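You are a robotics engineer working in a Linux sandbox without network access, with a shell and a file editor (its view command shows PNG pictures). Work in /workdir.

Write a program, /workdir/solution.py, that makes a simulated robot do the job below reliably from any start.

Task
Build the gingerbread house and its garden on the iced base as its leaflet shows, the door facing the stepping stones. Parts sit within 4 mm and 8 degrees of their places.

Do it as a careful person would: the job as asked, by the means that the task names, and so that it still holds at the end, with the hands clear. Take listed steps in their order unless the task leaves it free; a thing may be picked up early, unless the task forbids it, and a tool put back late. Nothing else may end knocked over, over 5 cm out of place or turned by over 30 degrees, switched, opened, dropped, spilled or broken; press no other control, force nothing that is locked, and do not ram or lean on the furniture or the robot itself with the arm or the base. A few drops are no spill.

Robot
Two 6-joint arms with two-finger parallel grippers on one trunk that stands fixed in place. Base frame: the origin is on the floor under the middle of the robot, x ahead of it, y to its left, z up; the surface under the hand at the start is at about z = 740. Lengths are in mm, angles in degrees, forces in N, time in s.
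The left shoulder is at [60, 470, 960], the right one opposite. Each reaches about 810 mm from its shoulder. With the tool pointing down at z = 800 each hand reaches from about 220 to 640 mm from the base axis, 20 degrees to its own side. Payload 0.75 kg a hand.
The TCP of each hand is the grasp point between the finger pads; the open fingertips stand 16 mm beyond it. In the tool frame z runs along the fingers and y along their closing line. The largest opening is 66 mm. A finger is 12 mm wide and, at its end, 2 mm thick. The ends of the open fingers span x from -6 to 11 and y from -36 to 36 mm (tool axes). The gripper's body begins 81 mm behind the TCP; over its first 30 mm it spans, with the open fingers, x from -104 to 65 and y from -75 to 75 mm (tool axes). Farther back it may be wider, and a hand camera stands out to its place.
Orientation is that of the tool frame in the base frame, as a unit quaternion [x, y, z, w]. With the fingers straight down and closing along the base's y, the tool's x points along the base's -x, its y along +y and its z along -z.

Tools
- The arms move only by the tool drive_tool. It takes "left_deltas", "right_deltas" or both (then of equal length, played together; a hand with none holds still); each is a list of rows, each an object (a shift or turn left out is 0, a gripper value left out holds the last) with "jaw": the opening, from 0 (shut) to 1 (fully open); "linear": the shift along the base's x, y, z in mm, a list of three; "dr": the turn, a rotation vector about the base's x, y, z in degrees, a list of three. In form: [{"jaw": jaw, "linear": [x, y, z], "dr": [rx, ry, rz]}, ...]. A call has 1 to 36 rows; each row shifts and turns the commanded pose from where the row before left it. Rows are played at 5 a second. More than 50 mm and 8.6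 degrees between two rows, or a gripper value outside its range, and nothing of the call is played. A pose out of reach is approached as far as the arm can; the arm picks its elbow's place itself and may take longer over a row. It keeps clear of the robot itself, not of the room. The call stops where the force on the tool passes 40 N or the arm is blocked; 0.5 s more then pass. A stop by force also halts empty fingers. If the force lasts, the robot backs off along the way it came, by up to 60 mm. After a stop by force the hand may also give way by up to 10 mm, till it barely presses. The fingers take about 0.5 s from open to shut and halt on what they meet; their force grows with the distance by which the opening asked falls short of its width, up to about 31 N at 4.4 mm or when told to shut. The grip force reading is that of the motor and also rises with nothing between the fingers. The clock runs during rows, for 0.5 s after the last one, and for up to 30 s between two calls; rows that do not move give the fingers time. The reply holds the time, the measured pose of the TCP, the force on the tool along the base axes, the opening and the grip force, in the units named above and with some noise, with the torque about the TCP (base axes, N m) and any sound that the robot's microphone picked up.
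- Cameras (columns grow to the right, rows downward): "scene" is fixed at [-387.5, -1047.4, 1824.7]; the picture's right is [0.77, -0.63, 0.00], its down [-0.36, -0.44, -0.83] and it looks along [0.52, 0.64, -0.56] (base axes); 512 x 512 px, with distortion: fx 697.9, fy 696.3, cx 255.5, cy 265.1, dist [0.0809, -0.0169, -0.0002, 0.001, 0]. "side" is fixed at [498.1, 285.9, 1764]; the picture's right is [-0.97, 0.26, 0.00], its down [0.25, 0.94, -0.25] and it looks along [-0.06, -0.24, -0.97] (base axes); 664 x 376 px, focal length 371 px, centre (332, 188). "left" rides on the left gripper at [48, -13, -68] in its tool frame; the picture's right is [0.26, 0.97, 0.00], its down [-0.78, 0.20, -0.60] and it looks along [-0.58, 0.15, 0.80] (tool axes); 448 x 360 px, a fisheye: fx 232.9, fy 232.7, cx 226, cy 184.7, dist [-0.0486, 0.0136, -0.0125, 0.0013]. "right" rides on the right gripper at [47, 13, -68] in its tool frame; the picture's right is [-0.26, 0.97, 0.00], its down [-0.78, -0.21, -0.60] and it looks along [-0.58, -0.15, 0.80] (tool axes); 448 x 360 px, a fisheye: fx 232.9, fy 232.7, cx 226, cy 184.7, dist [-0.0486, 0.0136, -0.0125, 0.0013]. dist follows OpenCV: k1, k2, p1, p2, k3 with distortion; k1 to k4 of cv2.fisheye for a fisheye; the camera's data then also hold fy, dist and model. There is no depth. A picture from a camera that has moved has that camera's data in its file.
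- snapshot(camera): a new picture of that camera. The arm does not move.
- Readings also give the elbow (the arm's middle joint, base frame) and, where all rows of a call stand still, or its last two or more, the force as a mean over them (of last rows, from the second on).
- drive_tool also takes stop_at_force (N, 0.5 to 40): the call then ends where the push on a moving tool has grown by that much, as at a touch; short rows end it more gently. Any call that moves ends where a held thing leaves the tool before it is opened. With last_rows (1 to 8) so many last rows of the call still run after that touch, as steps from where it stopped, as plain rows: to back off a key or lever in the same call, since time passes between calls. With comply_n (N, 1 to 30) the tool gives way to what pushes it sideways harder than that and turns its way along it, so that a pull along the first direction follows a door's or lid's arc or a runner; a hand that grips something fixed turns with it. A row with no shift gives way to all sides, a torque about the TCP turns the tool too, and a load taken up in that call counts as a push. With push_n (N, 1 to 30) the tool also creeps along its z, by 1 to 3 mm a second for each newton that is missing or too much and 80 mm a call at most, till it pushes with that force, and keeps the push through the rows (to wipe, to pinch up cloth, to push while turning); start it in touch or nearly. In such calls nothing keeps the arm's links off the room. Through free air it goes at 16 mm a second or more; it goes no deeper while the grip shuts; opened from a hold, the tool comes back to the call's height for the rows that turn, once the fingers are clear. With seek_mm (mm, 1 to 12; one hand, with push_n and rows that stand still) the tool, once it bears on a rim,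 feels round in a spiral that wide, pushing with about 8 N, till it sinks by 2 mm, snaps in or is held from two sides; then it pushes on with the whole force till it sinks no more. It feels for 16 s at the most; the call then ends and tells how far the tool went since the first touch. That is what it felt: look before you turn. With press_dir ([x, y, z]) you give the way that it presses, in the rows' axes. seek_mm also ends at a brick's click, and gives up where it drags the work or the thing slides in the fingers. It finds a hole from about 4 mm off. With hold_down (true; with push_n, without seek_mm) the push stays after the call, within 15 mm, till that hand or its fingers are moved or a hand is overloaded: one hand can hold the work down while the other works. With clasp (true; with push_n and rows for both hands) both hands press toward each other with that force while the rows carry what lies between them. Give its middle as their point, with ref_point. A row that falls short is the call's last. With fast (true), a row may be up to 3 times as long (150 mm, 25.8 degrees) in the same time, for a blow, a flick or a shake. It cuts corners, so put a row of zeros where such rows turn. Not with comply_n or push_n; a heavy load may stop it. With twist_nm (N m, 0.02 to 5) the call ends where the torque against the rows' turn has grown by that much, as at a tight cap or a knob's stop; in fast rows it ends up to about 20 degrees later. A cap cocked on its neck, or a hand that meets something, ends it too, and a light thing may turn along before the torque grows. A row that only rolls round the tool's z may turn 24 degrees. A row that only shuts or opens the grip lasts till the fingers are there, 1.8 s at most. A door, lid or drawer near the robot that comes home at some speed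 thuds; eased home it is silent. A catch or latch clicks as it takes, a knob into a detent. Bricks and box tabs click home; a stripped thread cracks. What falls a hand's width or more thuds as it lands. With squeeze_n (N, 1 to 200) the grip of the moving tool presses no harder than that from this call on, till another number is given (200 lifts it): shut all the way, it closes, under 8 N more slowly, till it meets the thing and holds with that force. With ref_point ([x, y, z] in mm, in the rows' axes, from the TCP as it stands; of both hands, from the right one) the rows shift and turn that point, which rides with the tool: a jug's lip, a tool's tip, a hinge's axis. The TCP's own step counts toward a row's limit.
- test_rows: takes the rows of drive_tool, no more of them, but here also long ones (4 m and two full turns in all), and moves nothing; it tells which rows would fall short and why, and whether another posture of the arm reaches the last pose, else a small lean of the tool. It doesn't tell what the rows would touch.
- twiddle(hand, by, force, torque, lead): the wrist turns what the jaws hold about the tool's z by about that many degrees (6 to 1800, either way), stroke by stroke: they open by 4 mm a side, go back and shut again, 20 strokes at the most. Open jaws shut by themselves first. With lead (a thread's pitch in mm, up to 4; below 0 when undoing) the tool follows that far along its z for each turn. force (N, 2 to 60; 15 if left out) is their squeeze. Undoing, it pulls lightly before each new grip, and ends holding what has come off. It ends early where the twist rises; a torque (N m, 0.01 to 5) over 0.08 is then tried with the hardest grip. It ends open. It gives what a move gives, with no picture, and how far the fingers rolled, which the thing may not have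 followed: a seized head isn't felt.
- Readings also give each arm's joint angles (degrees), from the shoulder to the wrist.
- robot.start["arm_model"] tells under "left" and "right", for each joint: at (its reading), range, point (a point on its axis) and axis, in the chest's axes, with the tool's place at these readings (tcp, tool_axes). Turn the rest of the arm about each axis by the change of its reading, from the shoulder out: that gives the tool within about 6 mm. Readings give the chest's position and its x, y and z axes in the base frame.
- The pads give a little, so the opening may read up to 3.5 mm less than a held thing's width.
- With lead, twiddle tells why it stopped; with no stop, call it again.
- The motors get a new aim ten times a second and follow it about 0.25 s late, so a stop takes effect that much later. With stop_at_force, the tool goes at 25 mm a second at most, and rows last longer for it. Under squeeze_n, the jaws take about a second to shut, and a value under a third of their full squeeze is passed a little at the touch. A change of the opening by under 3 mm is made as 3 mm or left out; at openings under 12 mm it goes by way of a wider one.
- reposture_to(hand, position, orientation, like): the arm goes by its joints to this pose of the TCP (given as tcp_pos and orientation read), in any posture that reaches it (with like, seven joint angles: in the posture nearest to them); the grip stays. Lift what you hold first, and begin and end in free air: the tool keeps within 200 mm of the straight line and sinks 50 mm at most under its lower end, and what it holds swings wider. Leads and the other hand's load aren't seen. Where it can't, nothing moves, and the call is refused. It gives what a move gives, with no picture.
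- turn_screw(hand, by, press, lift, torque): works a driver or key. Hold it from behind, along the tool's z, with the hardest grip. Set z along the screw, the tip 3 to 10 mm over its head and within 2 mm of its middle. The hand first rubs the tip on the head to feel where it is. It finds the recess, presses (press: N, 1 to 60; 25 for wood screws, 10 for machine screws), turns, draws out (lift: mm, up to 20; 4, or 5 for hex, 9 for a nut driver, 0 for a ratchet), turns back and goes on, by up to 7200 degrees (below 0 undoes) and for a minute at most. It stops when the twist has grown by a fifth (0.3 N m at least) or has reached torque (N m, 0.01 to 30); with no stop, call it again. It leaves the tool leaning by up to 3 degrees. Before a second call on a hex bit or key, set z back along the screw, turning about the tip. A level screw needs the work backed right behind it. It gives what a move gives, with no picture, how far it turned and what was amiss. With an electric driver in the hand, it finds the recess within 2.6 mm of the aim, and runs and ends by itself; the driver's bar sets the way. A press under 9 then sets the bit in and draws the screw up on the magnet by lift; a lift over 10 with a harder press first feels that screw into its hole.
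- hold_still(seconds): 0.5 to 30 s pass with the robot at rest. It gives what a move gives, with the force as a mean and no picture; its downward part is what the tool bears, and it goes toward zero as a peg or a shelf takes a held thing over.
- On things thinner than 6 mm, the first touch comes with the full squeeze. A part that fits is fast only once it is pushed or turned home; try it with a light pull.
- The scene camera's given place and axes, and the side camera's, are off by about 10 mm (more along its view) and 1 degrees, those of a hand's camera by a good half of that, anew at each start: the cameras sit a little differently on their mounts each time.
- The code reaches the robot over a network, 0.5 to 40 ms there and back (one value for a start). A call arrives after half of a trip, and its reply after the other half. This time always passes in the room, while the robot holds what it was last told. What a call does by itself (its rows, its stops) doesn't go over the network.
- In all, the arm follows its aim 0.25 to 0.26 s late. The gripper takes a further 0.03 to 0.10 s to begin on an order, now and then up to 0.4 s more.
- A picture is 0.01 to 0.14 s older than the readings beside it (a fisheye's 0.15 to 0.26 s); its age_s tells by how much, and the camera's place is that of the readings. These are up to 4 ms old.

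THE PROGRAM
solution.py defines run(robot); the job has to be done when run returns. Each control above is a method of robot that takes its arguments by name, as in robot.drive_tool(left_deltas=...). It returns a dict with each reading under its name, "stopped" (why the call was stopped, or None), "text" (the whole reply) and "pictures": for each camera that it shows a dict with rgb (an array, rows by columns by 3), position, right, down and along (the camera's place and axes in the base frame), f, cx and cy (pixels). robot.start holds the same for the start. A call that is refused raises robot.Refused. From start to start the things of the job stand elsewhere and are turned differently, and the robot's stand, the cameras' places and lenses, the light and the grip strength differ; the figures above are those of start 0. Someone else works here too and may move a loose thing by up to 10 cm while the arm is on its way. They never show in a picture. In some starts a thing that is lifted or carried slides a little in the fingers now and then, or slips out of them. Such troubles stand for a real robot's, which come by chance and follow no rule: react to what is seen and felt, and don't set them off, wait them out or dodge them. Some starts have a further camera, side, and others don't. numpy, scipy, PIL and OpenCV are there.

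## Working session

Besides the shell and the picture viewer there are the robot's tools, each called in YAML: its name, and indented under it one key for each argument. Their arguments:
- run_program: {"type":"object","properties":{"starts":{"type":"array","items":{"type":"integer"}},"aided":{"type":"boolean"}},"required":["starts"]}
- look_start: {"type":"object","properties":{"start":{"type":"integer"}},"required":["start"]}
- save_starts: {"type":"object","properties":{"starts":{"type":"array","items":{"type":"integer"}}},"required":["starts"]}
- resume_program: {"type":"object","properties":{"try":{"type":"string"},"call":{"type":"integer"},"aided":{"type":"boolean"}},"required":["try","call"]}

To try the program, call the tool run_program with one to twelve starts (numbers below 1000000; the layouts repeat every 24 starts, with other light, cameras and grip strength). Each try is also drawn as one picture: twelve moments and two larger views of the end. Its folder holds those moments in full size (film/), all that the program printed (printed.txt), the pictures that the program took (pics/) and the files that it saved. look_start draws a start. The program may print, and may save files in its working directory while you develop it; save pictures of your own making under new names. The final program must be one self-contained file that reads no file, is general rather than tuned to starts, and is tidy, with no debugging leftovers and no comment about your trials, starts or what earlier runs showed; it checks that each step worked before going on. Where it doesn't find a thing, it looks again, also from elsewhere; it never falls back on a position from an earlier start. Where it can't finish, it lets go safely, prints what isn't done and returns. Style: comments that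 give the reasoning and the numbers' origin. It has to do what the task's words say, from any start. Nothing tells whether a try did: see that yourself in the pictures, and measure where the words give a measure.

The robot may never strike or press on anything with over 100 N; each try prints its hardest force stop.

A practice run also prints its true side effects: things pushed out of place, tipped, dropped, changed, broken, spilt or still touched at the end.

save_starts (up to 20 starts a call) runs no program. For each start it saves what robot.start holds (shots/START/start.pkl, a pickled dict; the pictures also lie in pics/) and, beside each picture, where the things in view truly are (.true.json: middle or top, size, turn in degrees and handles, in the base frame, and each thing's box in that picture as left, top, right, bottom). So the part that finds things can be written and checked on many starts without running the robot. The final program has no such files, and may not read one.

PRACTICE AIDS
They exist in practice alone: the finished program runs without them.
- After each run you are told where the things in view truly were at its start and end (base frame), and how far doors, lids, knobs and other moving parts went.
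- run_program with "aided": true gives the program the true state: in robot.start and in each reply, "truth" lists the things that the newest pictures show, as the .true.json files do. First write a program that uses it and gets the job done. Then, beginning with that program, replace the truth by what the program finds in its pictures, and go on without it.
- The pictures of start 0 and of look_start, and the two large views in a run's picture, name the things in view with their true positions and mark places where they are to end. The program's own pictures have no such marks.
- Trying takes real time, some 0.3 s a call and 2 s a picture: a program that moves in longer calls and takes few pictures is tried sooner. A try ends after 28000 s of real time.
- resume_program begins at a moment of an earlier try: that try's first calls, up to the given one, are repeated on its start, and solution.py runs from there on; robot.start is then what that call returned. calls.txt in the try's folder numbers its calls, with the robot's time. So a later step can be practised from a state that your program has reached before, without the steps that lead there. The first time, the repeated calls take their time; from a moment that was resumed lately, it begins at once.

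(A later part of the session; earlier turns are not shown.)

```bash
cd /workdir; wc -l src/*; cat build.py; cat src/a_maths.py src/c_shapes.py
```

```text
   129 src/a_maths.py
    72 src/b_kin.py
   204 src/c_shapes.py
   146 src/d_edges.py
   313 src/e_vision.py
   165 src/f_arm.py
   203 src/g_bench.py
    58 src/h_calibrate.py
   270 src/i_survey.py
    84 src/j_grasps.py
   345 src/k_plan.py
   237 src/l_handle.py
   212 src/m_build.py
  2438 total
import glob,sys
parts=sorted(glob.glob('/workdir/src/*.py'))
src=''.join(open(p).read() for p in parts)
open('/workdir/tmp/lib.py','w').write(src)
if len(sys.argv)>1:
    extra=''.join(open(f).read() for f in sys.argv[1:] if f!='final')
    open('/workdir/solution.py','w').write(src+extra)
"""Build the gingerbread house and its garden on the iced base, in the leaflet's order.

Units are mm, degrees and N. A pose is a 4x4 matrix; most helpers take whole stacks of them.
"""
import contextlib
import heapq
import itertools

import cv2
import numpy as np
from scipy.optimize import least_squares
from scipy.spatial.transform import Rotation

TABLE = 740.0   # height of the table top, from the task
X, Y, Z = np.eye(3)


class Trouble(Exception):
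    """A step did not work out; the caller looks again and tries anew."""


# ---------------------------------------------------------------------------------------------
# Poses
# ---------------------------------------------------------------------------------------------

def shift(x=0.0, y=0.0, z=0.0):
    x, y, z = np.broadcast_arrays(x, y, z)
    pose = np.tile(np.eye(4), x.shape + (1, 1))
    pose[..., :3, 3] = np.stack([x, y, z], -1)
    return pose


def turn(axis, angle):
    """Rotation about axis 0, 1 or 2 (x, y or z)."""
    angle = np.radians(angle)
    pose = np.tile(np.eye(4), np.shape(angle) + (1, 1))
    i, j = (axis + 1) % 3, (axis + 2) % 3
    pose[..., i, i] = pose[..., j, j] = np.cos(angle)
    pose[..., j, i] = np.sin(angle)
    pose[..., i, j] = -np.sin(angle)
    return pose


def flat(x, y, yaw, z=TABLE):
    return shift(x, y, z) @ turn(2, yaw)


def inverse(pose):
    out = np.array(pose)
    out[..., :3, :3] = np.swapaxes(pose[..., :3, :3], -1, -2)
    out[..., :3, 3] = -np.einsum('...ij,...j->...i', out[..., :3, :3], pose[..., :3, 3])
    return out


def apply(pose, points):
    """Points (n, 3) carried by one pose or by each pose of a stack; a single point works too."""
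    points = np.asarray(points, float)
    if points.ndim == 1:
        return pose[..., :3, :3] @ points + pose[..., :3, 3]
    return points @ np.swapaxes(pose[..., :3, :3], -1, -2) + pose[..., None, :3, 3]


def nudge(step):
    """The pose for a shift step[:3] and a rotation vector step[3:]."""
    pose = shift(*step[:3])
    pose[:3, :3] = cv2.Rodrigues(np.radians(np.array(step[3:], float)))[0]
    return pose


def difference(a, b):
    """Shift and rotation vector, in the outer frame's axes, that lead from pose a to pose b."""
    rotation = Rotation.from_matrix(b[:3, :3] @ a[:3, :3].T).as_rotvec(degrees=True)
    return np.r_[b[:3, 3] - a[:3, 3], rotation]


def apart(a, b):
    """The distance between two poses, where a degree counts as 5 mm."""
    return norm(difference(a, b) * [1, 1, 1, 5, 5, 5])


def moved(pose, step):
    """The pose shifted by step[:3] and turned about its own origin by step[3:] (outer axes)."""
    out = np.array(pose)
    out[..., :3, 3] += step[:3]
    if len(step) > 3:
        out[..., :3, :3] = nudge(step)[:3, :3] @ pose[..., :3, :3]
    return out


def raised(pose, height):
    return moved(pose, height * Z)


def norm(v):
    return np.linalg.norm(v, axis=-1)


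def unit(v):
    return v / np.maximum(norm(v), 1e-9)[..., None]


def angle_between(a, b):
    return np.degrees(np.arccos(np.clip((unit(a) * unit(b)).sum(-1), -1, 1)))


def heading(v):
    return np.degrees(np.arctan2(v[..., 1], v[..., 0]))


def yaw_of(pose):
    return heading(pose[..., :3, 0])


def wrap(angle):
    return (angle + 180.0) % 360.0 - 180.0


def grid(*axes):
    """All combinations of the axes' values, as one flat array per axis."""
    return [a.ravel() for a in np.meshgrid(*axes, indexing='ij')]


def span(low, high, step):
    return np.arange(low, high + step / 2, step)


def aim(bearing, tilt=0.0, roll=0.0):
    """Tool orientation: fingers `tilt` off straight down, pointing out along `bearing`."""
    return turn(2, bearing) @ turn(1, 180.0 - np.asarray(tilt)) @ turn(2, roll)


# ---------------------------------------------------------------------------------------------
# The kit's shapes, measured on close-up pictures of its parts
# ---------------------------------------------------------------------------------------------

class Solid:
    """An outline in x and z, either `thick` along y or else spun about z; its origin is `at`."""
    CELL, RIM = 0.5, 60.0   # the distance map's cell size and how far it extends past the outline

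    def __init__(self, half, thick=None, at=(0, 0, 0)):
        half = np.array(half, float)
        self.half, self.thick, self.at = half, thick, np.array(at, float)
        self.outline = np.vstack([half, [p * [-1, 1] for p in half[::-1] if p[0] > 0]])
        self.low, high = self.outline.min(0) - self.RIM, self.outline.max(0) + self.RIM
        inside = np.zeros(np.ceil((high - self.low) / self.CELL).astype(int)[::-1], np.uint8)
        corners = np.round((self.outline - self.low) / self.CELL * 16).astype(np.int32)
        cv2.fillPoly(inside, [corners], 1, shift=4)
        outward, inward = (cv2.distanceTransform(m, cv2.DIST_L2, 5) for m in (1 - inside, inside))
        self.map = (outward - np.maximum(inward - 1, 0)) * self.CELL
        width, bottom, top = half[:, 0].max(), half[:, 1].min(), half[:, 1].max()
        self.centre = self.at + (bottom + top) / 2 * Z
        self.size = np.array([width, thick / 2 if thick else width, (top - bottom) / 2])

    def planar(self, x, z):
        """Distance from the outline, negative inside; never more than about RIM."""
        rows, columns = self.map.shape
        i = np.clip((z - self.low[1]) / self.CELL + 0.5, 0, rows - 1).astype(np.intp)
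        j = np.clip((x - self.low[0]) / self.CELL + 0.5, 0, columns - 1).astype(np.intp)
        return self.map[i, j]

    def distance(self, p):
        p = p - self.at
        if self.thick is None:
            return self.planar(np.hypot(p[..., 0], p[..., 1]), p[..., 2])
        a, b = self.planar(p[..., 0], p[..., 2]), np.abs(p[..., 1]) - self.thick / 2
        return np.hypot(np.maximum(a, 0), np.maximum(b, 0)) + np.minimum(np.maximum(a, b), 0)


def box(x, y, z, at=(0, 0, 0)):
    return Solid([(x / 2, 0), (x / 2, z)], y, at)


# Each kind is a list of solids in one frame: z up, the origin in the middle of its underside
# (a lollipop's in its ball, the candy stick's halfway along).
BALL, BALL_RADIUS = 51.5, 11.5   # a lollipop's ball: height of its middle over the stick's end
KNOB = -6 * X
SOLIDS = {
    'wall': [Solid([(54, 0), (54, 60), (45.6, 60), (44.1, 57), (44.1, 32), (35.9, 32), (35.9, 57),
                    (34.4, 60)], 7)],
    'window gable': [Solid([(36.4, 0), (37.9, 3), (37.9, 23.3), (46.1, 23.3), (46.1, 3), (47.6, 0),
                            (55.5, 0), (55.5, 20), (59.5, 34), (66.7, 42), (62.8, 45.8),
                            (56, 42.6), (0, 90)], 7)],
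    'footed tree': [Solid([(15, 0), (15, 9), (26, 9), (15.5, 31), (20.3, 31), (11, 49.5),
                           (15, 49.5), (7.2, 67), (5.1, 67), (3.6, 64), (3.6, 38)], 6)],
    'pointed tree': [Solid([(3.6, 29.5), (3.6, 3), (5.1, 0), (26, 0), (15.5, 22), (20.3, 22),
                            (11, 40.5), (15, 40.5), (0, 74)], 6)],
    'fence': [Solid([(25, 0), (25, 32), (19.35, 38), (13.7, 32), (13.7, 21), (5.65, 21),
                     (5.65, 32), (0, 38)], 6)],
    # A roof's plate, the pad under it that fits between the gables, and the meringue on top.
    'roof': [box(73, 120, 6.7, 1.8 * Z), box(50, 69, 1.8),
             Solid([(9.4, 8), (9.6, 20), (6.6, 25.3), (0, 31)], at=KNOB)],
    'candy stick': [Solid([(4.5, -55), (4.5, 55)])],
    'lollipop': [Solid([(1.2, -BALL), (2.3, 1.5 - BALL)] + [
        (BALL_RADIUS * np.sin(a), -BALL_RADIUS * np.cos(a)) for a in np.linspace(0.2, np.pi, 16)])],
    'stem': [Solid([(2.6, 0), (4, 2), (4, 14), (9, 14), (9.3, 19), (6.5, 36), (4, 36), (4, 42),
                    (2.4, 44)])],
    'cap': [Solid([(14.5, 0), (13.6, 5), (9, 13)])],
    'base': [box(268, 200, 2), box(256, 188, 18)],
    'rack': [box(277, 198, 16)],
    'block': [box(80, 190, 20)],
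    'leaflet': [Solid([(125, 0), (0, 270)], 420)],   # an A3 card that leans back on its stand
}
SOLIDS['door gable'] = [Solid([(0, 39), (6.3, 37.3), (10.8, 32.8), (12.5, 26.5), (12.5, 0)]
                              + [tuple(p) for p in SOLIDS['window gable'][0].half], 7)]
PLATES = ('wall', 'window gable', 'door gable', 'footed tree', 'pointed tree', 'fence')
HOLDERS = ('base', 'rack', 'block')

# The base: x toward the trees, -y toward the fences. Its slots (x, y, size in x and y) and holes
# (x, y, radius) leave a part some 0.6 mm of play to each side.
BASE_TOP, SLOT_DEPTH, HOLE_DEPTH = 18.0, 9.0, 14.0
SLOTS = [(-77, 28, 8.2, 109.3), (7, 28, 8.2, 109.3), (90, 57, 31.3, 7.2), (90, -18, 31.3, 7.2),
         (-95, -81, 51.3, 7.2), (30, -81, 51.3, 7.2), (92, -81, 51.3, 7.2)]
HOLES = [(-85, -52, 2.8), (2, -52, 2.8), (43, -47, 4.4)]
STONES = [(-35, -30, 6.1), (-39, -46, 6.1), (-32, -62, 6.1), (-35, -80, 6.1)]
SUNK, PLANTED = BASE_TOP - SLOT_DEPTH, BASE_TOP - HOLE_DEPTH
PITCH = 40.2   # of the gables' slopes
# A roof lies on the slopes with its eave in the gables' hooks, scallops hanging down.
ROOF_SEAT = shift(56, 0, BASE_TOP + 42.6) @ turn(1, PITCH) @ shift(-35.7, 0, -1.8)

# The leaflet, picture by picture: what goes where on the base. The order within a picture is free.
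LEAFLET = [
    [('wall', flat(x, 28, 90, SUNK)) for x in (-77, 7)],
    [('window gable', flat(-35, 68, 0, BASE_TOP)), ('door gable', flat(-35, -12, 0, BASE_TOP))],
    [('roof', flat(-35, 28, yaw, 0) @ ROOF_SEAT) for yaw in (0, 180)],
    [('candy stick', shift(-35, 28, BASE_TOP + 96.5) @ turn(0, 90))],
    [('footed tree', flat(90, y, 0, SUNK)) for y in (57, -18)],
    [('pointed tree', flat(90, y, 90, BASE_TOP)) for y in (57, -18)],
    [('stem', shift(43, -47, PLANTED))]
    + [('lollipop', shift(x, -52, PLANTED + BALL)) for x in (-85, 2)],
    [('cap', shift(43, -47, PLANTED + 36))],
    [('fence', flat(x, -81, 0, SUNK)) for x in (-95, 30, 92)],
]
PARTS = sum(LEAFLET, [])

# The ways in which a loose part lies on a level top, as its pose over that top; steadiest first.
RESTS = {kind: [shift(z=SOLIDS[kind][0].thick / 2) @ turn(0, 90)] for kind in PLATES}
RESTS.update({'roof': [shift()], 'candy stick': [shift(z=4.5) @ turn(0, 90)],
              'lollipop': [shift(z=BALL_RADIUS) @ turn(0, 79.4)],
              'stem': [shift(z=9.2) @ turn(0, 99.4) @ shift(z=-19), shift()],
              'cap': [shift(), shift(z=13) @ turn(0, 180)]})


class Thing:
    """Something on the table or in a hand."""

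    def __init__(self, kind, pose):
        self.kind, self.pose = kind, pose
        self.seat = None   # once built in: its pose on the base
        self.lost = False   # it is not at its pose any more
        solids = SOLIDS[kind]
        low = np.min([solid.centre - solid.size for solid in solids], axis=0)
        high = np.max([solid.centre + solid.size for solid in solids], axis=0)
        self.middle, self.size = (low + high) / 2, (high - low) / 2

    @property
    def centre(self):
        return apply(self.pose, self.middle)

    def distance(self, points, within=55.0):
        """From the surface, negative inside; past `within` the bounding box stands in for it."""
        local = (points - self.pose[:3, 3]) @ self.pose[:3, :3]
        out = norm(np.maximum(np.abs(local - self.middle) - self.size, 0))
        near = out < within
        out[near] = np.min([solid.distance(local[near]) for solid in SOLIDS[self.kind]], axis=0)
        return out


# ---------------------------------------------------------------------------------------------
# The hand as a cloud of balls (x, y, z, radius in the tool frame)
# ---------------------------------------------------------------------------------------------

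TIP_X, TIP_Z, TIP_HALF = 3.3, 15.5, 5.4   # middle and half width of a fingertip's edge


def finger_balls():
    """A finger is a wedge that widens by 0.3 and thickens by 0.36 mm for each mm from its tip."""
    balls = []
    for depth in (1, 3, 6, 10, 14, 19, 25, 32, 40, 50, 60, 72, 85):
        grown = min(depth, 68)
        radius, half = 1 + 0.14 * grown, TIP_HALF + 0.3 * grown
        for x in np.linspace(radius - half, half - radius, 4):
            balls.append((TIP_X - 0.03 * grown + x, 0.08 * grown + radius, TIP_Z - depth, radius))
    return np.array(balls)


FINGER = finger_balls()
BODY = np.array([(0, y, -97, 21) for y in span(-57, 57, 19)]                     # rail
                + [(0, 0, z, 34) for z in (-125, -160, -195)]                    # motor, wrist
                + [(-45, 0, -122, 20), (-80, -6, -116, 26), (-80, 6, -116, 26)]  # housing
                + [(50, y, -73, 14) for y in (-13, 13)] + [(35, 0, -95, 16)])    # camera


HAND_BALLS = np.vstack([FINGER, FINGER * [1, -1, 1, 1], BODY])
OPEN = 66.0   # the largest opening


def hand_balls(gap):
    """The balls at one opening, or at each of many."""
    sides = np.repeat([0.5, -0.5, 0], [len(FINGER), len(FINGER), len(BODY)])
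    return HAND_BALLS + np.multiply.outer(gap, np.outer(sides, [0, 1, 0, 0]))


def carried(pose, balls):
    points = apply(pose, balls[..., :3])
    return np.concatenate([points, np.broadcast_to(balls[..., 3:], points.shape[:-1] + (1,))], -1)


def part_balls(solid):
    """Balls along a solid's rim, or along its axis if it is round."""
    if solid.thick is None:
        heights = np.linspace(solid.half[0, 1], solid.half[-1, 1], 14)[1:-1]
        return np.c_[0 * heights, 0 * heights, heights, np.interp(heights, *solid.half.T[::-1])]
    points, normals = along(np.vstack([solid.outline, solid.outline[:1]]), 14)
    radius = min(solid.size)
    if solid.size[2] == radius:   # a slab that lies flat
        x, y = grid(*(np.linspace(radius - s, s - radius, 6) for s in solid.size[:2]))
        return np.c_[x, y, 0 * x + radius, 0 * x + radius]
    return np.insert(points - radius * normals, [1, 2], [0, radius], axis=1)


def along(corners, step):
    """Points along an open, anticlockwise 2D polyline, each with its outward normal."""
    points, normals = [], []
    for a, b in zip(corners[:-1], corners[1:]):
        count = max(1, round(norm(b - a) / step))
        points += [a + (b - a) * (k + 0.5) / count for k in range(count)]
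        normals += [unit(b - a)[::-1] * [1, -1]] * count
    return np.array(points), np.array(normals)


FOREARM_BALLS = np.array([(0, 0, z, 38.0) for z in span(0, 300, 37.5)])
PART_BALLS = {kind: np.vstack([part_balls(solid) + [*solid.at, 0] for solid in solids])
              for kind, solids in SOLIDS.items()}
```

```bash
cd /workdir; cat src/l_handle.py
```

```text
# ---------------------------------------------------------------------------------------------
# Handling
# ---------------------------------------------------------------------------------------------

def across(tool, rise=0.7, weight=0.12):
    """A wish for Bench.post: to see what a hand holds from where its own camera cannot."""
    sides = unit(np.outer([1, -1], tool[:3, 1]) + rise * Z)
    return lambda ways, _: weight * angle_between(ways[:, None], sides).min(1)


def misfit(thing, pose):
    """How far a part is from a pose: mm at its middle, and degrees. A round part may spin."""
    angle = norm(difference(thing.pose, pose)[3:])
    if SOLIDS[thing.kind][0].thick is None:
        angle = angle_between(thing.pose[:3, 2], pose[:3, 2])
    return norm(thing.centre - apply(pose, thing.middle)), angle


class Handler(Planner):
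    """Single actions. Each checks its outcome and raises Trouble if that is not as meant."""

    def opening(self, tool, width, things):
        """The widest handy opening that keeps the fingers off the neighbours."""
        gaps = np.minimum(width + np.array([26, 20, 15, 11, 7]), OPEN)
        room = self.clearance(carried(tool, hand_balls(gaps)), things)
        return gaps[np.argmax(room >= min(room[-1] - 0.5, 5))]

    def close_on(self, arm, thing, grasp, width):
        """Go in along the fingers, in steps too short to harm what they may land on, and shut them."""
        tool, gap = thing.pose @ grasp, arm.gap
        for back, pace, within in ((BACK - 6, 10, 2.5), (25, 8, 4), (14, 8, 1.8), (0, 5, 1.4)):
            goal = tool @ shift(z=-back)
            arm.glide(goal, pace)
            arm.settle(goal, within)
            if (inverse(goal) @ arm.pose)[2, 3] < -4.5:
                break
        else:
            arm.grip(0, SQUEEZE[thing.kind])
        if arm.gap > gap - 2 or not arm.holds(width):
            arm.grip(gap)
            arm.glide(tool @ shift(z=-BACK))
            thing.lost = not self.other(arm).load
            raise Trouble(f'the {thing.kind} was missed')
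        arm.load, arm.hold, arm.grasp, arm.width = thing, inverse(grasp), grasp, width
        thing.seat = None

    def let_go(self, arm, gap=None):
        """Take the tension out of the arm, open, and back off along the fingers."""
        gap = gap or self.opening(arm.pose, arm.width, self.standing())
        arm.follow(arm.q[None], free=False)
        arm.load = None
        arm.grip(gap)
        arm.glide(arm.pose @ shift(z=-BACK - 8), 7)

    def pick(self, thing, arm, grasp, width, trust):
        """Take a part up, unless a last look speaks against its pose and that is not trusted."""
        tool = thing.pose @ grasp
        self.travel(arm, tool @ shift(z=-BACK), self.opening(tool, width, self.standing(thing)))
        leaning = upright(thing.kind, thing.pose)
        fit = self.refit(thing.kind, thing.pose, [self.snap(arm)], [thing], [1 if leaning else 0.5])
        if fit.match > 0.4 and misfit(thing, fit.pose)[0] < (14 if leaning else 5):
            thing.pose = fit.pose
        elif fit.count > 15 and not trust:
            return False
        self.close_on(arm, thing, grasp, width)
        arm.glide(raised(arm.pose, 24), 6)
        self.gauge(arm, [self.snap(arm)])
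        return True

    def gauge(self, arm, views):
        """Measure how the load sits in the hand. It can slide and turn between the pads."""
        kind, pads, fits = arm.load.kind, shift(TIP_X, 0, 8), []
        slip = difference(pads, arm.hold @ arm.grasp @ pads)
        spread = np.array([2, 1, 2, 3, 4, 3])
        if kind in ('candy stick', 'stem') or kind in PLATES and arm.width < 8:
            # Its faces lie flush with the pads, whatever earlier pictures have made of it.
            slip, spread = slip * [1, 0, 1, 0, 1, 0], np.array([2, 0.8, 2, 0.9, 3, 0.9])
        guess = arm.pose @ pads @ nudge(slip) @ inverse(arm.grasp @ pads)
        for loose in (1, 2, 4):
            fits.append(Fit(kind, guess, views, spread * [loose, 1, loose, 1, loose, 1],
                            self.standing(), arm.pose @ pads))
            if fits[-1].match > 0.65:
                break
        fit = max(fits, key=lambda fit: fit.match - 0.04 * fits.index(fit))
        if fit.match > 0.4:
            arm.hold, arm.load.pose = inverse(arm.pose) @ fit.pose, fit.pose
        return fit.match > 0.4

    def hand_over(self, giver, seat_costs):
        taker, thing = self.other(giver), giver.load
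        grasp, width = self.plan_pass(giver, seat_costs)
        self.travel(giver, self.plan_meeting(giver, grasp, width))
        views, bound = [self.snap(giver)], taker.solve(thing.pose @ grasp)

        def wish(ways, q):
            return across(giver.pose, 0)(ways, q) + np.abs(q - bound).max(1) / 45

        with contextlib.suppress(Trouble):
            views.append(self.look(thing.centre, [taker], (170, 220, 280, 350), wish, [thing], False))
        self.gauge(giver, views)
        grasp, width = self.plan_pass(giver, seat_costs, taker_only=True)
        self.travel(taker, thing.pose @ grasp @ shift(z=-BACK - 15), width + 16, shoo=False)
        self.close_on(taker, thing, grasp, width)
        self.let_go(giver, giver.width + 16)
        taker.check_load()

    def put_down(self, arm, pose):
        thing = arm.load
        self.travel(arm, raised(pose @ inverse(arm.hold), 25))
        self.gauge(arm, [self.snap(arm)])
        arm.glide(raised(pose @ inverse(arm.hold), 5), 6)
        arm.glide(raised(pose @ inverse(arm.hold), -1.5), 3, free=False)
        self.let_go(arm)
        thing.pose = pose

    def sight_base(self, views):
        """Follow the base if it has moved; then take each view's own error out by it."""
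        loads = [arm.load for arm in self.arms if arm.load]
        fit = self.fit('base', self.base.pose, views, [self.base])
        if fit.match < 0.4 and fit.count > 30:
            raise Trouble('the base is no longer where it was')
        if fit.count > 30:
            self.place_base(flat(*fit.pose[:2, 3], yaw_of(fit.pose), self.base.pose[2, 3]))
        for view in views:
            fit = Fit('base', self.base.pose, [view], [0.7, 0.7, 0.7, 0.15, 0.15, 0.15],
                      self.standing(self.base) + loads)
            view.pose = self.base.pose @ inverse(fit.pose) @ view.pose

    def watch(self, arm, watchers):
        """Bring the base's pose and the load's up to date, from the same pictures."""
        views = [self.snap(each) for each in watchers]
        self.sight_base(views)
        self.gauge(arm, views)

    def lower(self, arm, seat, watchers, stray):
        """One try at bringing the load down into its seat. Where it catches, it bears only with
        what 4 mm of the soft arm give, some 3 N, and the pictures show that it has stayed behind.
        """
        load, pose = arm.load, self.base.pose @ seat
        stages = inverse(self.base.pose), self.plan_entry(arm, moved(pose, stray))
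        stages = [stages[0] @ np.array(poses) for poses in stages[1]]
        feet = load.middle + np.outer([1, -1], FOOT.get(load.kind, 0) * X)
        feet -= load.size[2] * Z * bool(GATES[load.kind])

        def tool(place, height=0):
            return raised(self.base.pose @ place, height) @ inverse(arm.hold)

        # A move down through free air tells the friction for the last bit, which goes the same way.
        arm.glide(tool(stages[0][0], 16), 5)
        arm.glide(tool(stages[0][0], 7), 4)
        arm.settle(tool(stages[0][0], 7), 1.3)
        for places in stages:
            for place in places:
                arm.glide(tool(place), 5 if ENTRY[load.kind] > 20 else 3, free=False)
            self.watch(arm, watchers)
            heights, aims = (apply(each, feet)[:, 2] for each in (load.pose, self.base.pose @ place))
            behind = (heights - aims)[aims < aims.min() + 1].max()
            if behind > (4.5 if places is stages[-1] else 2.4):
                return False
        off, angle = misfit(load, self.base.pose @ seat)
        return off < 3.5 and angle < 6

    def seat(self, arm, seat):
        """Build the load in at its seat on the base, and return pictures of it.

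        If the load turns out to sit wrong in the hand for that, it is kept and there are none.
        """
        thing, helper, entry = arm.load, self.other(arm), ENTRY[arm.load.kind]

        def suits(most=180.0):
            nonlocal seat
            cost, pose = self.plan_seating(arm, self.base.pose @ seat)
            seat = inverse(self.base.pose) @ pose
            return np.isfinite(cost) and norm(difference(thing.pose, pose)[3:]) <= most

        def tool(height):
            return raised(self.base.pose @ seat @ inverse(arm.hold), height)

        # First from above all that is built, in case the base was moved meanwhile.
        suits()
        top = max(each.centre[2] + 50 for each in [self.base, *self.riders(self.base)])
        self.travel(arm, arm.lifted(tool(0), max(top - (self.base.pose @ seat)[2, 3], entry + 25)))
        self.watch(arm, [arm])
        if not suits():
            return []
        self.travel(arm, tool(entry + 14))
        first = self.plan_entry(arm, self.base.pose @ seat)[0][0] @ inverse(arm.hold)
        arm.claim = arm.solve(np.array([first, tool(0), tool(0) @ shift(z=-BACK)]))
        target = apply(self.base.pose @ seat, PART_BALLS[thing.kind][:, :3]) + entry * Z
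        wish = from_side(tool(0)[:3] @ arm.hold[:, 2], 0.1) if thing.kind == 'roof' else across(tool(0))
        watchers = [arm]
        try:
            with contextlib.suppress(Trouble):
                watchers.append(self.post(target, [helper], wish=wish, but=[thing], shoo=False))
            self.watch(arm, watchers)
            for catches in range(12):
                if not suits(25):
                    return []
                # The pictures may mislead by some tenths of a millimetre: the aim spirals outward.
                stray = 0.35 * np.sqrt(catches) * turn(2, 137.5 * catches)[:3, 0]
                if self.lower(arm, seat, watchers, stray):
                    self.let_go(arm)
                    thing.seat, thing.pose = seat, self.base.pose @ seat
                    return [self.snap(each) for each in watchers]
                arm.glide(raised(arm.pose, entry + 12 - (arm.pose - tool(0))[2, 3]), 5, free=False)
            raise Trouble(f'the {thing.kind} does not go in')
        finally:
            arm.claim = None

    def drag(self, holder, step):
        """Wedge the shut fingertips into a free slot and draw the holder along with them."""
        arm, tool = self.plan_drag(holder, step)
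        self.travel(arm, tool @ shift(z=-BACK), 0)
        fit = self.fit(holder.kind, holder.pose, [self.snap(arm)], [holder], 0.5)
        if fit.match < 0.3:
            raise Trouble(f'the {holder.kind} is no longer where it was')
        tool = fit.pose @ inverse(holder.pose) @ tool
        arm.glide(raised(tool, 9))
        arm.settle(raised(tool, 9), 1.2)
        arm.glide(raised(tool, -9), 4, free=False)   # the tips wedge some 5 mm deep, under about 5 N
        start, lead = arm.pose, np.zeros(3)
        if start[2, 3] < tool[2, 3] - 1:
            for share in [*np.linspace(0, 1, int(norm(step) / 20) + 2)[1:], 1, 1]:
                goal = moved(tool, share * step)
                arm.play([arm.order_for(arm.solve(raised(moved(goal, lead), -12)))], lag=90)
                # The soft arm trails by some 25 mm; the order leads it by as much.
                lead = np.clip(lead + 0.5 * (goal - arm.pose)[:3, 3] * [1, 1, 0], -40, 40)
        self.shift_holder(holder, moved(holder.pose, (arm.pose - start)[:3, 3] * [1, 1, 0]))
        arm.anchor()
        arm.glide(raised(arm.pose, 30), 6)

    def shift_holder(self, holder, pose):
        for thing in self.riders(holder):
            thing.pose = pose @ inverse(holder.pose) @ thing.pose
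        holder.pose = pose
```

```bash
cd /workdir; cat src/m_build.py; cat src/i_survey.py
```

```text
# ---------------------------------------------------------------------------------------------
# The job
# ---------------------------------------------------------------------------------------------

# What rests on a part of each kind. While that is built in, the part cannot be set right.
BEARS = {'wall': ('window gable', 'door gable'), 'window gable': ('roof',), 'door gable': ('roof',),
         'roof': ('candy stick',), 'footed tree': ('pointed tree',), 'stem': ('cap',)}


def sits(thing, pose):
    """Whether a part is as near its place as the task asks, 4 mm and 8 degrees.

    What is to take another part must stand more upright than that. A lollipop's ball swings out
    as far as the hole lets it lean, and the candy stick sinks some 2 mm from where it is let go.
    """
    off, angle = misfit(thing, pose)
    if thing.kind in ('wall', 'footed tree'):
        return off < 3.5 and angle < 4
    return off < (4.5 if thing.kind in ('lollipop', 'candy stick') else 3.5) and angle < 8


class Builder(Handler):
    def __init__(self, robot):
        super().__init__(robot)
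        self.rack_place = None   # where the rack stood at first
        self.arranged = False    # base and rack stand within reach
        self.doubtful = False    # something may have moved unseen

    def todo(self):
        """The places on the leaflet that are still empty, in its order."""
        done = [thing.seat for thing in self.things if thing.seat is not None]
        return [(kind, seat) for kind, seat in PARTS if not any(
            norm(seat[:3, 3] - other[:3, 3]) < 1 for other in done)]

    def go_home(self):
        for arm in sorted(self.arms, key=lambda arm: -abs(arm.pose[1, 3])):
            with contextlib.suppress(Trouble):
                self.send_home(arm)

    def prepare(self):
        self.go_home()
        self.calibrate(4)
        self.survey()
        self.rack_place, self.doubtful = Thing('rack', self.rack.pose), bool(self.missing)

    def take_stock(self):
        """After a mishap: look the table over, follow the holders, and find what is lost."""
        self.go_home()
        self.missing += [thing.kind for thing in self.things if thing.lost]
        self.things = [thing for thing in self.things if not thing.lost]
        self.floor = TABLE + 125
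        try:
            views = self.overview()
            for holder in [thing for thing in self.things if thing.kind in HOLDERS]:
                self.follow(holder, views)
        finally:
            self.floor = TABLE
        self.find_missing(views)
        for kind, seat in self.todo():   # a part may have slipped right into its place
            for thing in self.loose(kind):
                for like in seat @ SYMMETRY[kind]:
                    if sits(thing, self.base.pose @ like):
                        thing.seat = like
        self.doubtful = False

    def follow(self, holder, views):
        """If a holder has been moved, find it; what it carries has gone along."""
        fit = self.fit(holder.kind, holder.pose, views, [holder])
        if fit.match < 0.5:
            find = {'base': self.find_base, 'rack': self.find_rack, 'block': self.find_block}
            with contextlib.suppress(Trouble):
                found = find[holder.kind](views, [holder, *self.riders(holder)])
                fit = found if found.match > fit.match + 0.15 else fit
        if norm(fit.thing.centre - holder.centre) > 4 and fit.match > 0.3:
            yaw = yaw_of(fit.pose)
            yaw += 180 * (holder is self.rack and abs(wrap(yaw - yaw_of(holder.pose))) > 90)
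            self.shift_holder(holder, flat(*fit.pose[:2, 3], yaw, holder.pose[2, 3]))
            self.arranged = False

    def inspect(self, thing):
        """A close look at a part, to bring its pose up to date."""
        wish = across(thing.pose, 1.0) if thing.kind in PLATES else from_side(Z)
        view = self.look(apply(thing.pose, PART_BALLS[thing.kind][:, :3]), wish=wish, but=[thing])
        fit = self.refit(thing.kind, thing.pose, [view], [thing])
        if fit.match < 0.47:
            thing.lost = True
            raise Trouble(f'the {thing.kind} is no longer where it was')
        thing.pose = fit.pose

    def take(self, things, seat_costs=None):
        """Pick up the handiest of these parts; returns the arm that holds it."""
        seat_costs = seat_costs or dict.fromkeys(self.arms, LAYING[things[0].kind])
        plan, doubted = self.plan_pick(things, seat_costs), None
        for _ in range(3):
            if plan:
                self.inspect(plan[0])
                plan = self.plan_pick(plan[:1], seat_costs)
            if not plan:
                break
            if self.pick(*plan, trust=doubted is not None and misfit(plan[0], doubted)[0] < 3):
                return plan[1]
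            doubted = plan[0].pose
        raise Trouble(f'no {things[0].kind} can be reached')

    def arrange(self):
        """The arms are too short for the kit as it is laid out: draw rack and base nearer."""
        for holder, costs in ((self.rack, self.rack_costs), (self.base, self.base_costs)):
            for _ in range(8):
                step, hits = self.plan_site(holder, costs(), [self.rack_place] * (holder is self.base))
                if not norm(step):
                    break
                if hits:
                    lane = [Thing(holder.kind, moved(holder.pose, share * step))
                            for share in (0.5, 1, 1.15)]
                    arm = self.take(hits[:1])
                    self.put_down(arm, self.plan_put_down(arm, None, lane))
                    continue
                self.drag(holder, step)
                self.find_holder(holder)
        self.arranged = True

    def find_holder(self, holder):
        if holder is self.base:
            self.calibration.base_moved()
            self.calibrate(3)
        else:
            views = [self.look(apply(holder.pose, [x, 0, 30]), distances=(220, 260, 300))
                     for x in (-60, 60)]
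            self.shift_holder(holder, self.fit(holder.kind, holder.pose, views, [holder], 2).pose)

    def verify(self, thing, views):
        """See that a built-in part is at its seat, or else count it as loose again."""
        pose = self.base.pose @ thing.seat
        spots, fits = apply(pose, PART_BALLS[thing.kind][:, :3]), []
        for side in (None, pose[:3, 1], -pose[:3, 1], pose[:3, 0]):
            if side is not None:
                with contextlib.suppress(Trouble):
                    views = views[-1:] + [self.look(spots, wish=from_side(side + Z), but=[thing])]
            self.sight_base(views)
            pose = self.base.pose @ thing.seat
            for loose in (0.7, 2.5):
                fits.append(self.fit(thing.kind, pose, views, [thing], loose))
                if fits[-1].match > 0.45 and sits(fits[-1].thing, pose):
                    return
        fit = max(fits, key=lambda fit: fit.match)
        if fit.count > 25 and not any(other.seat is not None and other.kind in BEARS.get(thing.kind, ())
                                      and norm(other.centre - thing.centre) < 70
                                      for other in self.things):
            thing.pose, thing.seat, thing.lost = fit.pose, None, fit.match < 0.45
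            raise Trouble(f'the {thing.kind} is not at its place')

    def build_in(self, kind, seat):
        """One step toward getting a part to this seat."""
        arm = next((arm for arm in self.arms if arm.load), None)
        strays = [thing for thing in self.riders(self.base) if thing.seat is None]
        if arm and arm.load.kind != kind:
            self.put_down(arm, self.plan_put_down(arm))
            return
        seat_costs = self.seat_costs(kind, seat)
        if arm and np.isfinite(self.plan_seating(arm, self.base.pose @ seat)[0]):
            thing, views = arm.load, self.seat(arm, seat)
            if views:
                self.verify(thing, views)
        elif arm and kind in PLATES:
            self.hand_over(arm, seat_costs)
        elif arm:
            self.put_down(arm, self.plan_put_down(arm, seat_costs))
        elif strays and strays[0].kind != kind:
            self.take(strays[:1])
        elif self.loose(kind):
            self.take(strays[:1] or self.loose(kind), seat_costs)
        else:
            raise Trouble(f'no {kind} can be found')

    def step(self):
        """Do the next thing that needs doing; returns whether all is done."""
        if not self.rack_place:
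            self.prepare()
        elif self.doubtful:
            self.take_stock()
        elif not self.arranged and not any(arm.load for arm in self.arms):
            self.arrange()
        elif self.todo():
            self.build_in(*self.todo()[0])
        else:
            self.put_rack_back()
            self.go_home()
            return True
        return False

    def put_rack_back(self):
        for _ in range(3):
            step = (self.rack_place.centre - self.rack.centre) * [1, 1, 0]
            if norm(step) > 20:
                self.drag(self.rack, step)
                self.find_holder(self.rack)

    def work(self):
        """Go on till all is done, or till many steps in a row have built nothing in."""
        idle, least = 0, len(PARTS)
        while idle < 24:
            try:
                if self.step():
                    return
            except Trouble as trouble:
                print(f'Looking again: {trouble}.')
                self.doubtful, self.setbacks = True, self.setbacks + 1
            idle += 1
            if len(self.todo()) < least:
                idle, least, self.setbacks = 0, len(self.todo()), 0


# ---------------------------------------------------------------------------------------------
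# Finding things
# ---------------------------------------------------------------------------------------------

def upright(kind, pose):
    """Whether this is a plate that stands in a slot."""
    return kind in PLATES and pose[2, 2] > 0.8


class Surveyor(Bench):
    """The bench, with the means to find out what stands where."""
    # Points to look at so that the pictures cover all of the table that the arms can reach.
    LOOKOUTS = [(500, -40), (290, -40), (660, -130), (660, -360), (470, -230), (480, -420),
                (280, -330), (280, 180), (430, 290), (610, 270)]

    def __init__(self, robot):
        super().__init__(robot)
        self.calibration = Calibration(self.arms)
        self.missing = []   # the parts whose place is not known
        self.overviews = 0

    def base_in(self, view):
        """The base's pose in one view, free in all six ways: the camera's own errors go in too."""
        others = self.standing(self.base) + [arm.load for arm in self.arms if arm.load]
        if self.base:
            fit = Fit('base', self.base.pose, [view], [4, 4, 3, 1, 1, 1.5], others)
            if fit.match > 0.75 and fit.count > 60:
                return fit
        fits = [Fit('base', pose, [view], [8, 8, 12, 4, 4, 2])
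                for pose in sweep('base', flat(0, 0, 0), [view])]
        fits = [fit for fit in fits if fit.match > 0.7 and fit.count > 90]
        return max(fits, key=lambda fit: fit.match * fit.count, default=None)

    def calibrate(self, rounds):
        """Look at the base from postures as unlike each other as may be."""
        for arm in self.arms:
            seen, lookouts = [], itertools.cycle([(520, -30), (480, 90), (520, -130), (360, 0)])

            def unlike(ways, q):
                apart = [norm((q - earlier) * [1.5, 1.5, 1, 1, 1, 0.5]) for earlier in seen]
                steep = angle_between(ways, Z)
                return np.maximum(steep - 35, 0) / 4 - (np.min(apart, 0) / 12 if seen else 0)

            fit = self.base
            for _ in range(rounds + 5):
                spot = np.r_[self.base.centre[:2] if fit else next(lookouts), TABLE + BASE_TOP + 1]
                view = self.look(spot, [arm], (215, 260, 340) if fit else (300, 380), unlike)
                fit = self.base_in(view)
                if fit:
                    seen.append(arm.q)
                    self.place_base(self.calibration.add(arm, view, fit))
                    self.weigh_colours(arm, view, fit)
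                if len(seen) == rounds:
                    break
            else:
                raise Trouble('the iced base was not found')

    def weigh_colours(self, arm, view, fit):
        """The icing is white: it tells the camera's colour cast."""
        x, y = grid(span(-120, 120, 12), span(-84, 84, 12))
        points = apply(fit.pose, np.c_[x, y, 0 * x + BASE_TOP])
        pixels = view.project(points[view.shows(points, self.standing(self.base))])
        rgb = sample(view.rgb, pixels[None])[0]
        rgb = rgb[(rgb.max(1) < 250) & (rgb[:, 2] > np.median(rgb[:, 2]) - 15)]
        if len(rgb) > 20:
            self.balance[arm] = (self.balance[arm] + np.median(rgb[:, 1:2] / rgb, axis=0)) / 2

    def place_base(self, pose):
        if not self.base:
            self.base = Thing('base', pose)
            self.things.append(self.base)
        for thing in self.things:
            if thing.seat is not None:
                thing.pose = pose @ thing.seat
        self.base.pose = pose

    def fit(self, kind, guess, views, but=(), loose=1.0):
        """Fit a thing that rests on something: it slides and turns more than it tips or rises."""
        pivot, spread = shift(*Thing(kind, guess).centre), [3, 3, 1, 1.5, 1.5, 3]
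        if upright(kind, guess):
            pivot, spread = guess, [3, 1, 0.7, 3, 1, 1.5]
        elif kind == 'lollipop':
            pivot, spread = shift(*guess[:3, 3]), [3, 3, 2, 6, 6, 6]
        elif kind not in RESTS:
            spread = [3, 3, 0.2, 0.03, 0.03, 2]
        others = [thing for thing in self.things if thing not in but]
        return Fit(kind, guess, views, loose * np.array(spread), others, pivot)

    def survey(self):
        """Find the kit's holders and all its parts."""
        self.things, self.missing = [self.base], [kind for kind, _ in PARTS]
        views = self.overview()
        guesses = flat(*grid(span(730, 930, 4), span(-150, 250, 4)), 0)   # it faces the robot
        self.things.append(self.best_fit(
            'leaflet', guesses[[agreements('leaflet', guesses, views, 3).argmax()]], views).thing)
        self.find_rack(views)
        self.far_end, self.left_end = np.inf, self.rack.centre[1] + 125
        self.things.append(self.find_block(views).thing)
        self.right_end = self.things[-1].centre[1] - 115   # the table ends soon after the block
        self.find_missing(views)
        self.floor = TABLE

    def overview(self):
        """Pictures of the whole table, each time from other places."""
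        offset = 45 * bool(self.overviews) * turn(2, 137.5 * self.overviews)[:3, 0]
        views, self.overviews = [], self.overviews + 1
        for spot in self.LOOKOUTS:
            with contextlib.suppress(Trouble):
                views.append(self.look([*spot, TABLE + 20] + offset, distances=(260, 300, 340)))
        return views

    def best_fit(self, kind, guesses, views, but=(), least=0.25):
        fits = [self.fit(kind, guess, views, but) for guess in guesses]
        if not fits or max(fit.match for fit in fits) < least:
            raise Trouble(f'the {kind} was not found')
        return max(fits, key=lambda fit: fit.match)

    def find_rack(self, views):
        """Find the rack and its plates.

        Adds slanting views to the list: from above, a plate in the rack is a mere line.
        """
        rough = self.best_fit('rack', sweep('rack', flat(0, 0, 0), views, self.things, 1), views,
                              least=0).pose
        rough = rough @ turn(2, 180 * (rough[0, 0] < 0))
        views += [self.look(apply(rough, [x, 0, 50]), distances=(200, 240, 280),
                            wish=from_side(Z - lean * rough[:3, 0], 0.4))
                  for x, lean in ((-110, 1.1), (-60, 0.6), (20, 0.6), (100, 0.6))]
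        # One slot looks like the next, so only the rack's ends tell where its middle is, and it
        # takes the plates to tell which parts of it are in sight.
        guesses, known = rough @ shift(span(-82, 82, 41)), len(self.things)
        self.rack = self.best_fit('rack', guesses, views[-4:]).thing
        self.things.append(self.rack)
        self.find_racked(views)
        slots = np.array([thing.pose[:3, 3] for thing in self.things[known + 1:]]).reshape(-1, 3)
        holding = (np.abs(apply(inverse(guesses), slots)[..., 0]) < 135).all(1)
        self.rack.pose = self.best_fit('rack', guesses[holding], views[-4:], [self.rack]).pose
        self.find_racked(views)

    def find_block(self, views, but=()):
        others = [thing for thing in self.things if thing not in but]
        guesses = sweep('block', flat(0, 0, 0), views, others, 3, self.resting_on(False, 30, but))
        return self.best_fit('block', guesses, views, but)

    def find_base(self, views, but=()):
        others = [thing for thing in self.things if thing not in but]
        return self.best_fit('base', sweep('base', flat(0, 0, 0), views, others), views, but)

    def find_missing(self, views):
        self.find_racked(views)
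        for x, lean in ((100, -0.5), (-100, -0.8), (0, 0.5), (100, 0.5)):   # plates hide each other
            if set(self.missing) & set(PLATES):
                with contextlib.suppress(Trouble):
                    way = np.sign(self.rack.pose[0, 0]) * self.rack.pose[:3, 0]
                    spots = self.rack.centre + x * way + np.outer((-30, 0, 30), Y) + 55 * Z
                    views = views + [self.look(spots, wish=from_side(Z + lean * way, 0.3))]
                    self.find_racked(views[-1:])
        for kind in sorted(self.missing, key=lambda kind: kind == 'stem'):   # the faintest is last
            with contextlib.suppress(Trouble):
                self.things.append(Thing(kind, self.search(kind, views)))
                self.missing.remove(kind)

    def resting_on(self, holder, margin=4.0, but=()):
        """Tells where something can lie: on the bare table, or else on a holder's bare top."""
        things = self.standing(*but)

        def allowed(ground):
            low, high = (ground * [1, 1, 0] + (TABLE + height) * Z for height in (3, 24))
            if holder:
                taken = [t.distance(high, margin) < margin for t in things if t.kind in RESTS]
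                return ~np.any(taken, axis=0) & np.any(
                    [t.distance(low, 0.1) <= 0 for t in things if t.kind in HOLDERS], axis=0)
            return np.all([t.distance(low, margin) >= margin for t in things]
                          + [ground[..., 1] < self.left_end], axis=0)
        return allowed

    def find_racked(self, views):
        """Look for the missing plates in the rack's slots, in the views that face each slot best."""
        fits = []
        for slot in RACK_SLOTS:
            line = apply(self.rack.pose, np.c_[[slot] * 9, span(-88, 88, 22), [45] * 9])

            def worth(view):
                ways = view.eye - line
                facing = np.minimum(np.abs(unit(ways) @ self.rack.pose[:3, 0]), 0.55)
                return view.shows(line, self.things) @ (facing / norm(ways) ** 2)

            best = sorted(views, key=worth)[-4:]
            for kind in sorted(set(self.missing) & set(PLATES)):
                room = 96 - SOLIDS[kind][0].size[0]
                places, leans = grid(span(-room, room, 2), (-9, 0, 9))
                poses = self.rack.pose @ flat(slot, places, 90, 5) @ turn(0, leans)
                scores = agreements(kind, poses, best, 2)
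                while scores.max() > 2.4 * len(best):
                    peak = scores.argmax()
                    scores[np.abs(places - places[peak]) < (100 - room) * 0.6] = 0
                    fits.append(self.fit(kind, poses[peak], best))
        # A third of the samples find some edge by chance; what counts is how many more do.
        for fit in sorted(fits, key=lambda fit: (0.35 - fit.match) * fit.count):
            if (fit.thing.kind in self.missing and self.vacant(fit.thing)
                    and fit.match > (0.35 if len(views) > 1 else 0.55) and fit.count > 25):
                self.missing.remove(fit.thing.kind)
                self.things.append(fit.thing)

    def lying(self, kind, views):
        """Batches of poses at which a part may lie, the likeliest ways of lying first."""
        for holder in (True, False) if kind in ('cap', 'candy stick') else (False, True):
            level, allowed = TABLE + 19 * holder, self.resting_on(holder)
            for rest in RESTS[kind][::-1 if kind == 'stem' else 1]:
                yield sweep(kind, raised(rest, level), views, self.things, 4, allowed)
            if kind == 'lollipop':   # over an edge or leaning in the block's hole: go by its ball
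                for height, lean in [(BALL_RADIUS, 75)] + [(30, 25)] * holder:
                    for ball in sweep(kind, shift(z=level + height), views, self.things, 1,
                                      allowed):
                        yield ball @ turn(2, span(0, 340, 20)) @ turn(0, lean)
        yield [self.base.pose @ seat for each, seat in PARTS if each == kind]

    def search(self, kind, views):
        """The pose of a part of this kind that is not among the known things."""
        def nearest(spot):
            return [view for view in sorted(views, key=lambda view: norm(view.eye - spot))
                    if view.shows(spot[None])[0]][:3]

        batches = ([self.fit(kind, guess, nearest(Thing(kind, guess).centre)) for guess in batch]
                   for batch in self.lying(kind, views))
        for fits in batches:
            fits = [fit for fit in fits if fit.match > 0.3 and self.vacant(fit.thing)]
            for fit in sorted(fits, key=lambda fit: -fit.match)[:2]:
                fit = self.confirm(fit)
                if fit:
                    return fit.pose
        raise Trouble(f'a {kind} was not found')

    def vacant(self, part):
        """Whether a part can be there without passing through a known one."""
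        points = apply(part.pose, PART_BALLS[part.kind][:, :3])
        return all((thing.distance(points) < 2.0).mean() < 0.2 for thing in self.things
                   if thing.kind not in HOLDERS)

    def refit(self, kind, guess, views, but=(), looseness=(1, 3, 6)):
        """Fit a part that may have shifted or tipped: ever more loosely till it matches well.

        A plate leans by up to 12 degrees in a slot, and by twice that if it was knocked. A loose
        fit may slide along the line of sight, so it has to match clearly better.
        """
        best, leans = (-1, None), (0, -8, 8, -18, 18) if upright(kind, guess) else (0,)
        for loose in looseness:
            for lean in leans if loose == looseness[0] else (0,):
                fit = self.fit(kind, guess @ turn(0, lean), views, but, loose)
                if loose > 1:
                    fit = self.fit(kind, fit.pose, views, but, 1.5)
                score = fit.match * (fit.count > 12) - abs(lean) / 400 - 0.025 * (loose - 1)
                best = max(best, (score, fit), key=lambda pair: pair[0])
                if score > 0.72:
                    break
            if best[0] > (0.45 if len(leans) > 1 else 0.7):
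                break
        return best[1]

    def confirm(self, fit):
        """Bear a fit out by a close look."""
        try:
            view = self.look(fit.thing.centre)
        except Trouble:
            return None
        fit = self.refit(fit.thing.kind, fit.pose, [view] + fit.views[:1])
        sure = fit.match > (0.7 if FICKLE in EDGES[fit.thing.kind] else 0.5)
        return fit if sure and fit.count > 20 and self.vacant(fit.thing) else None
```

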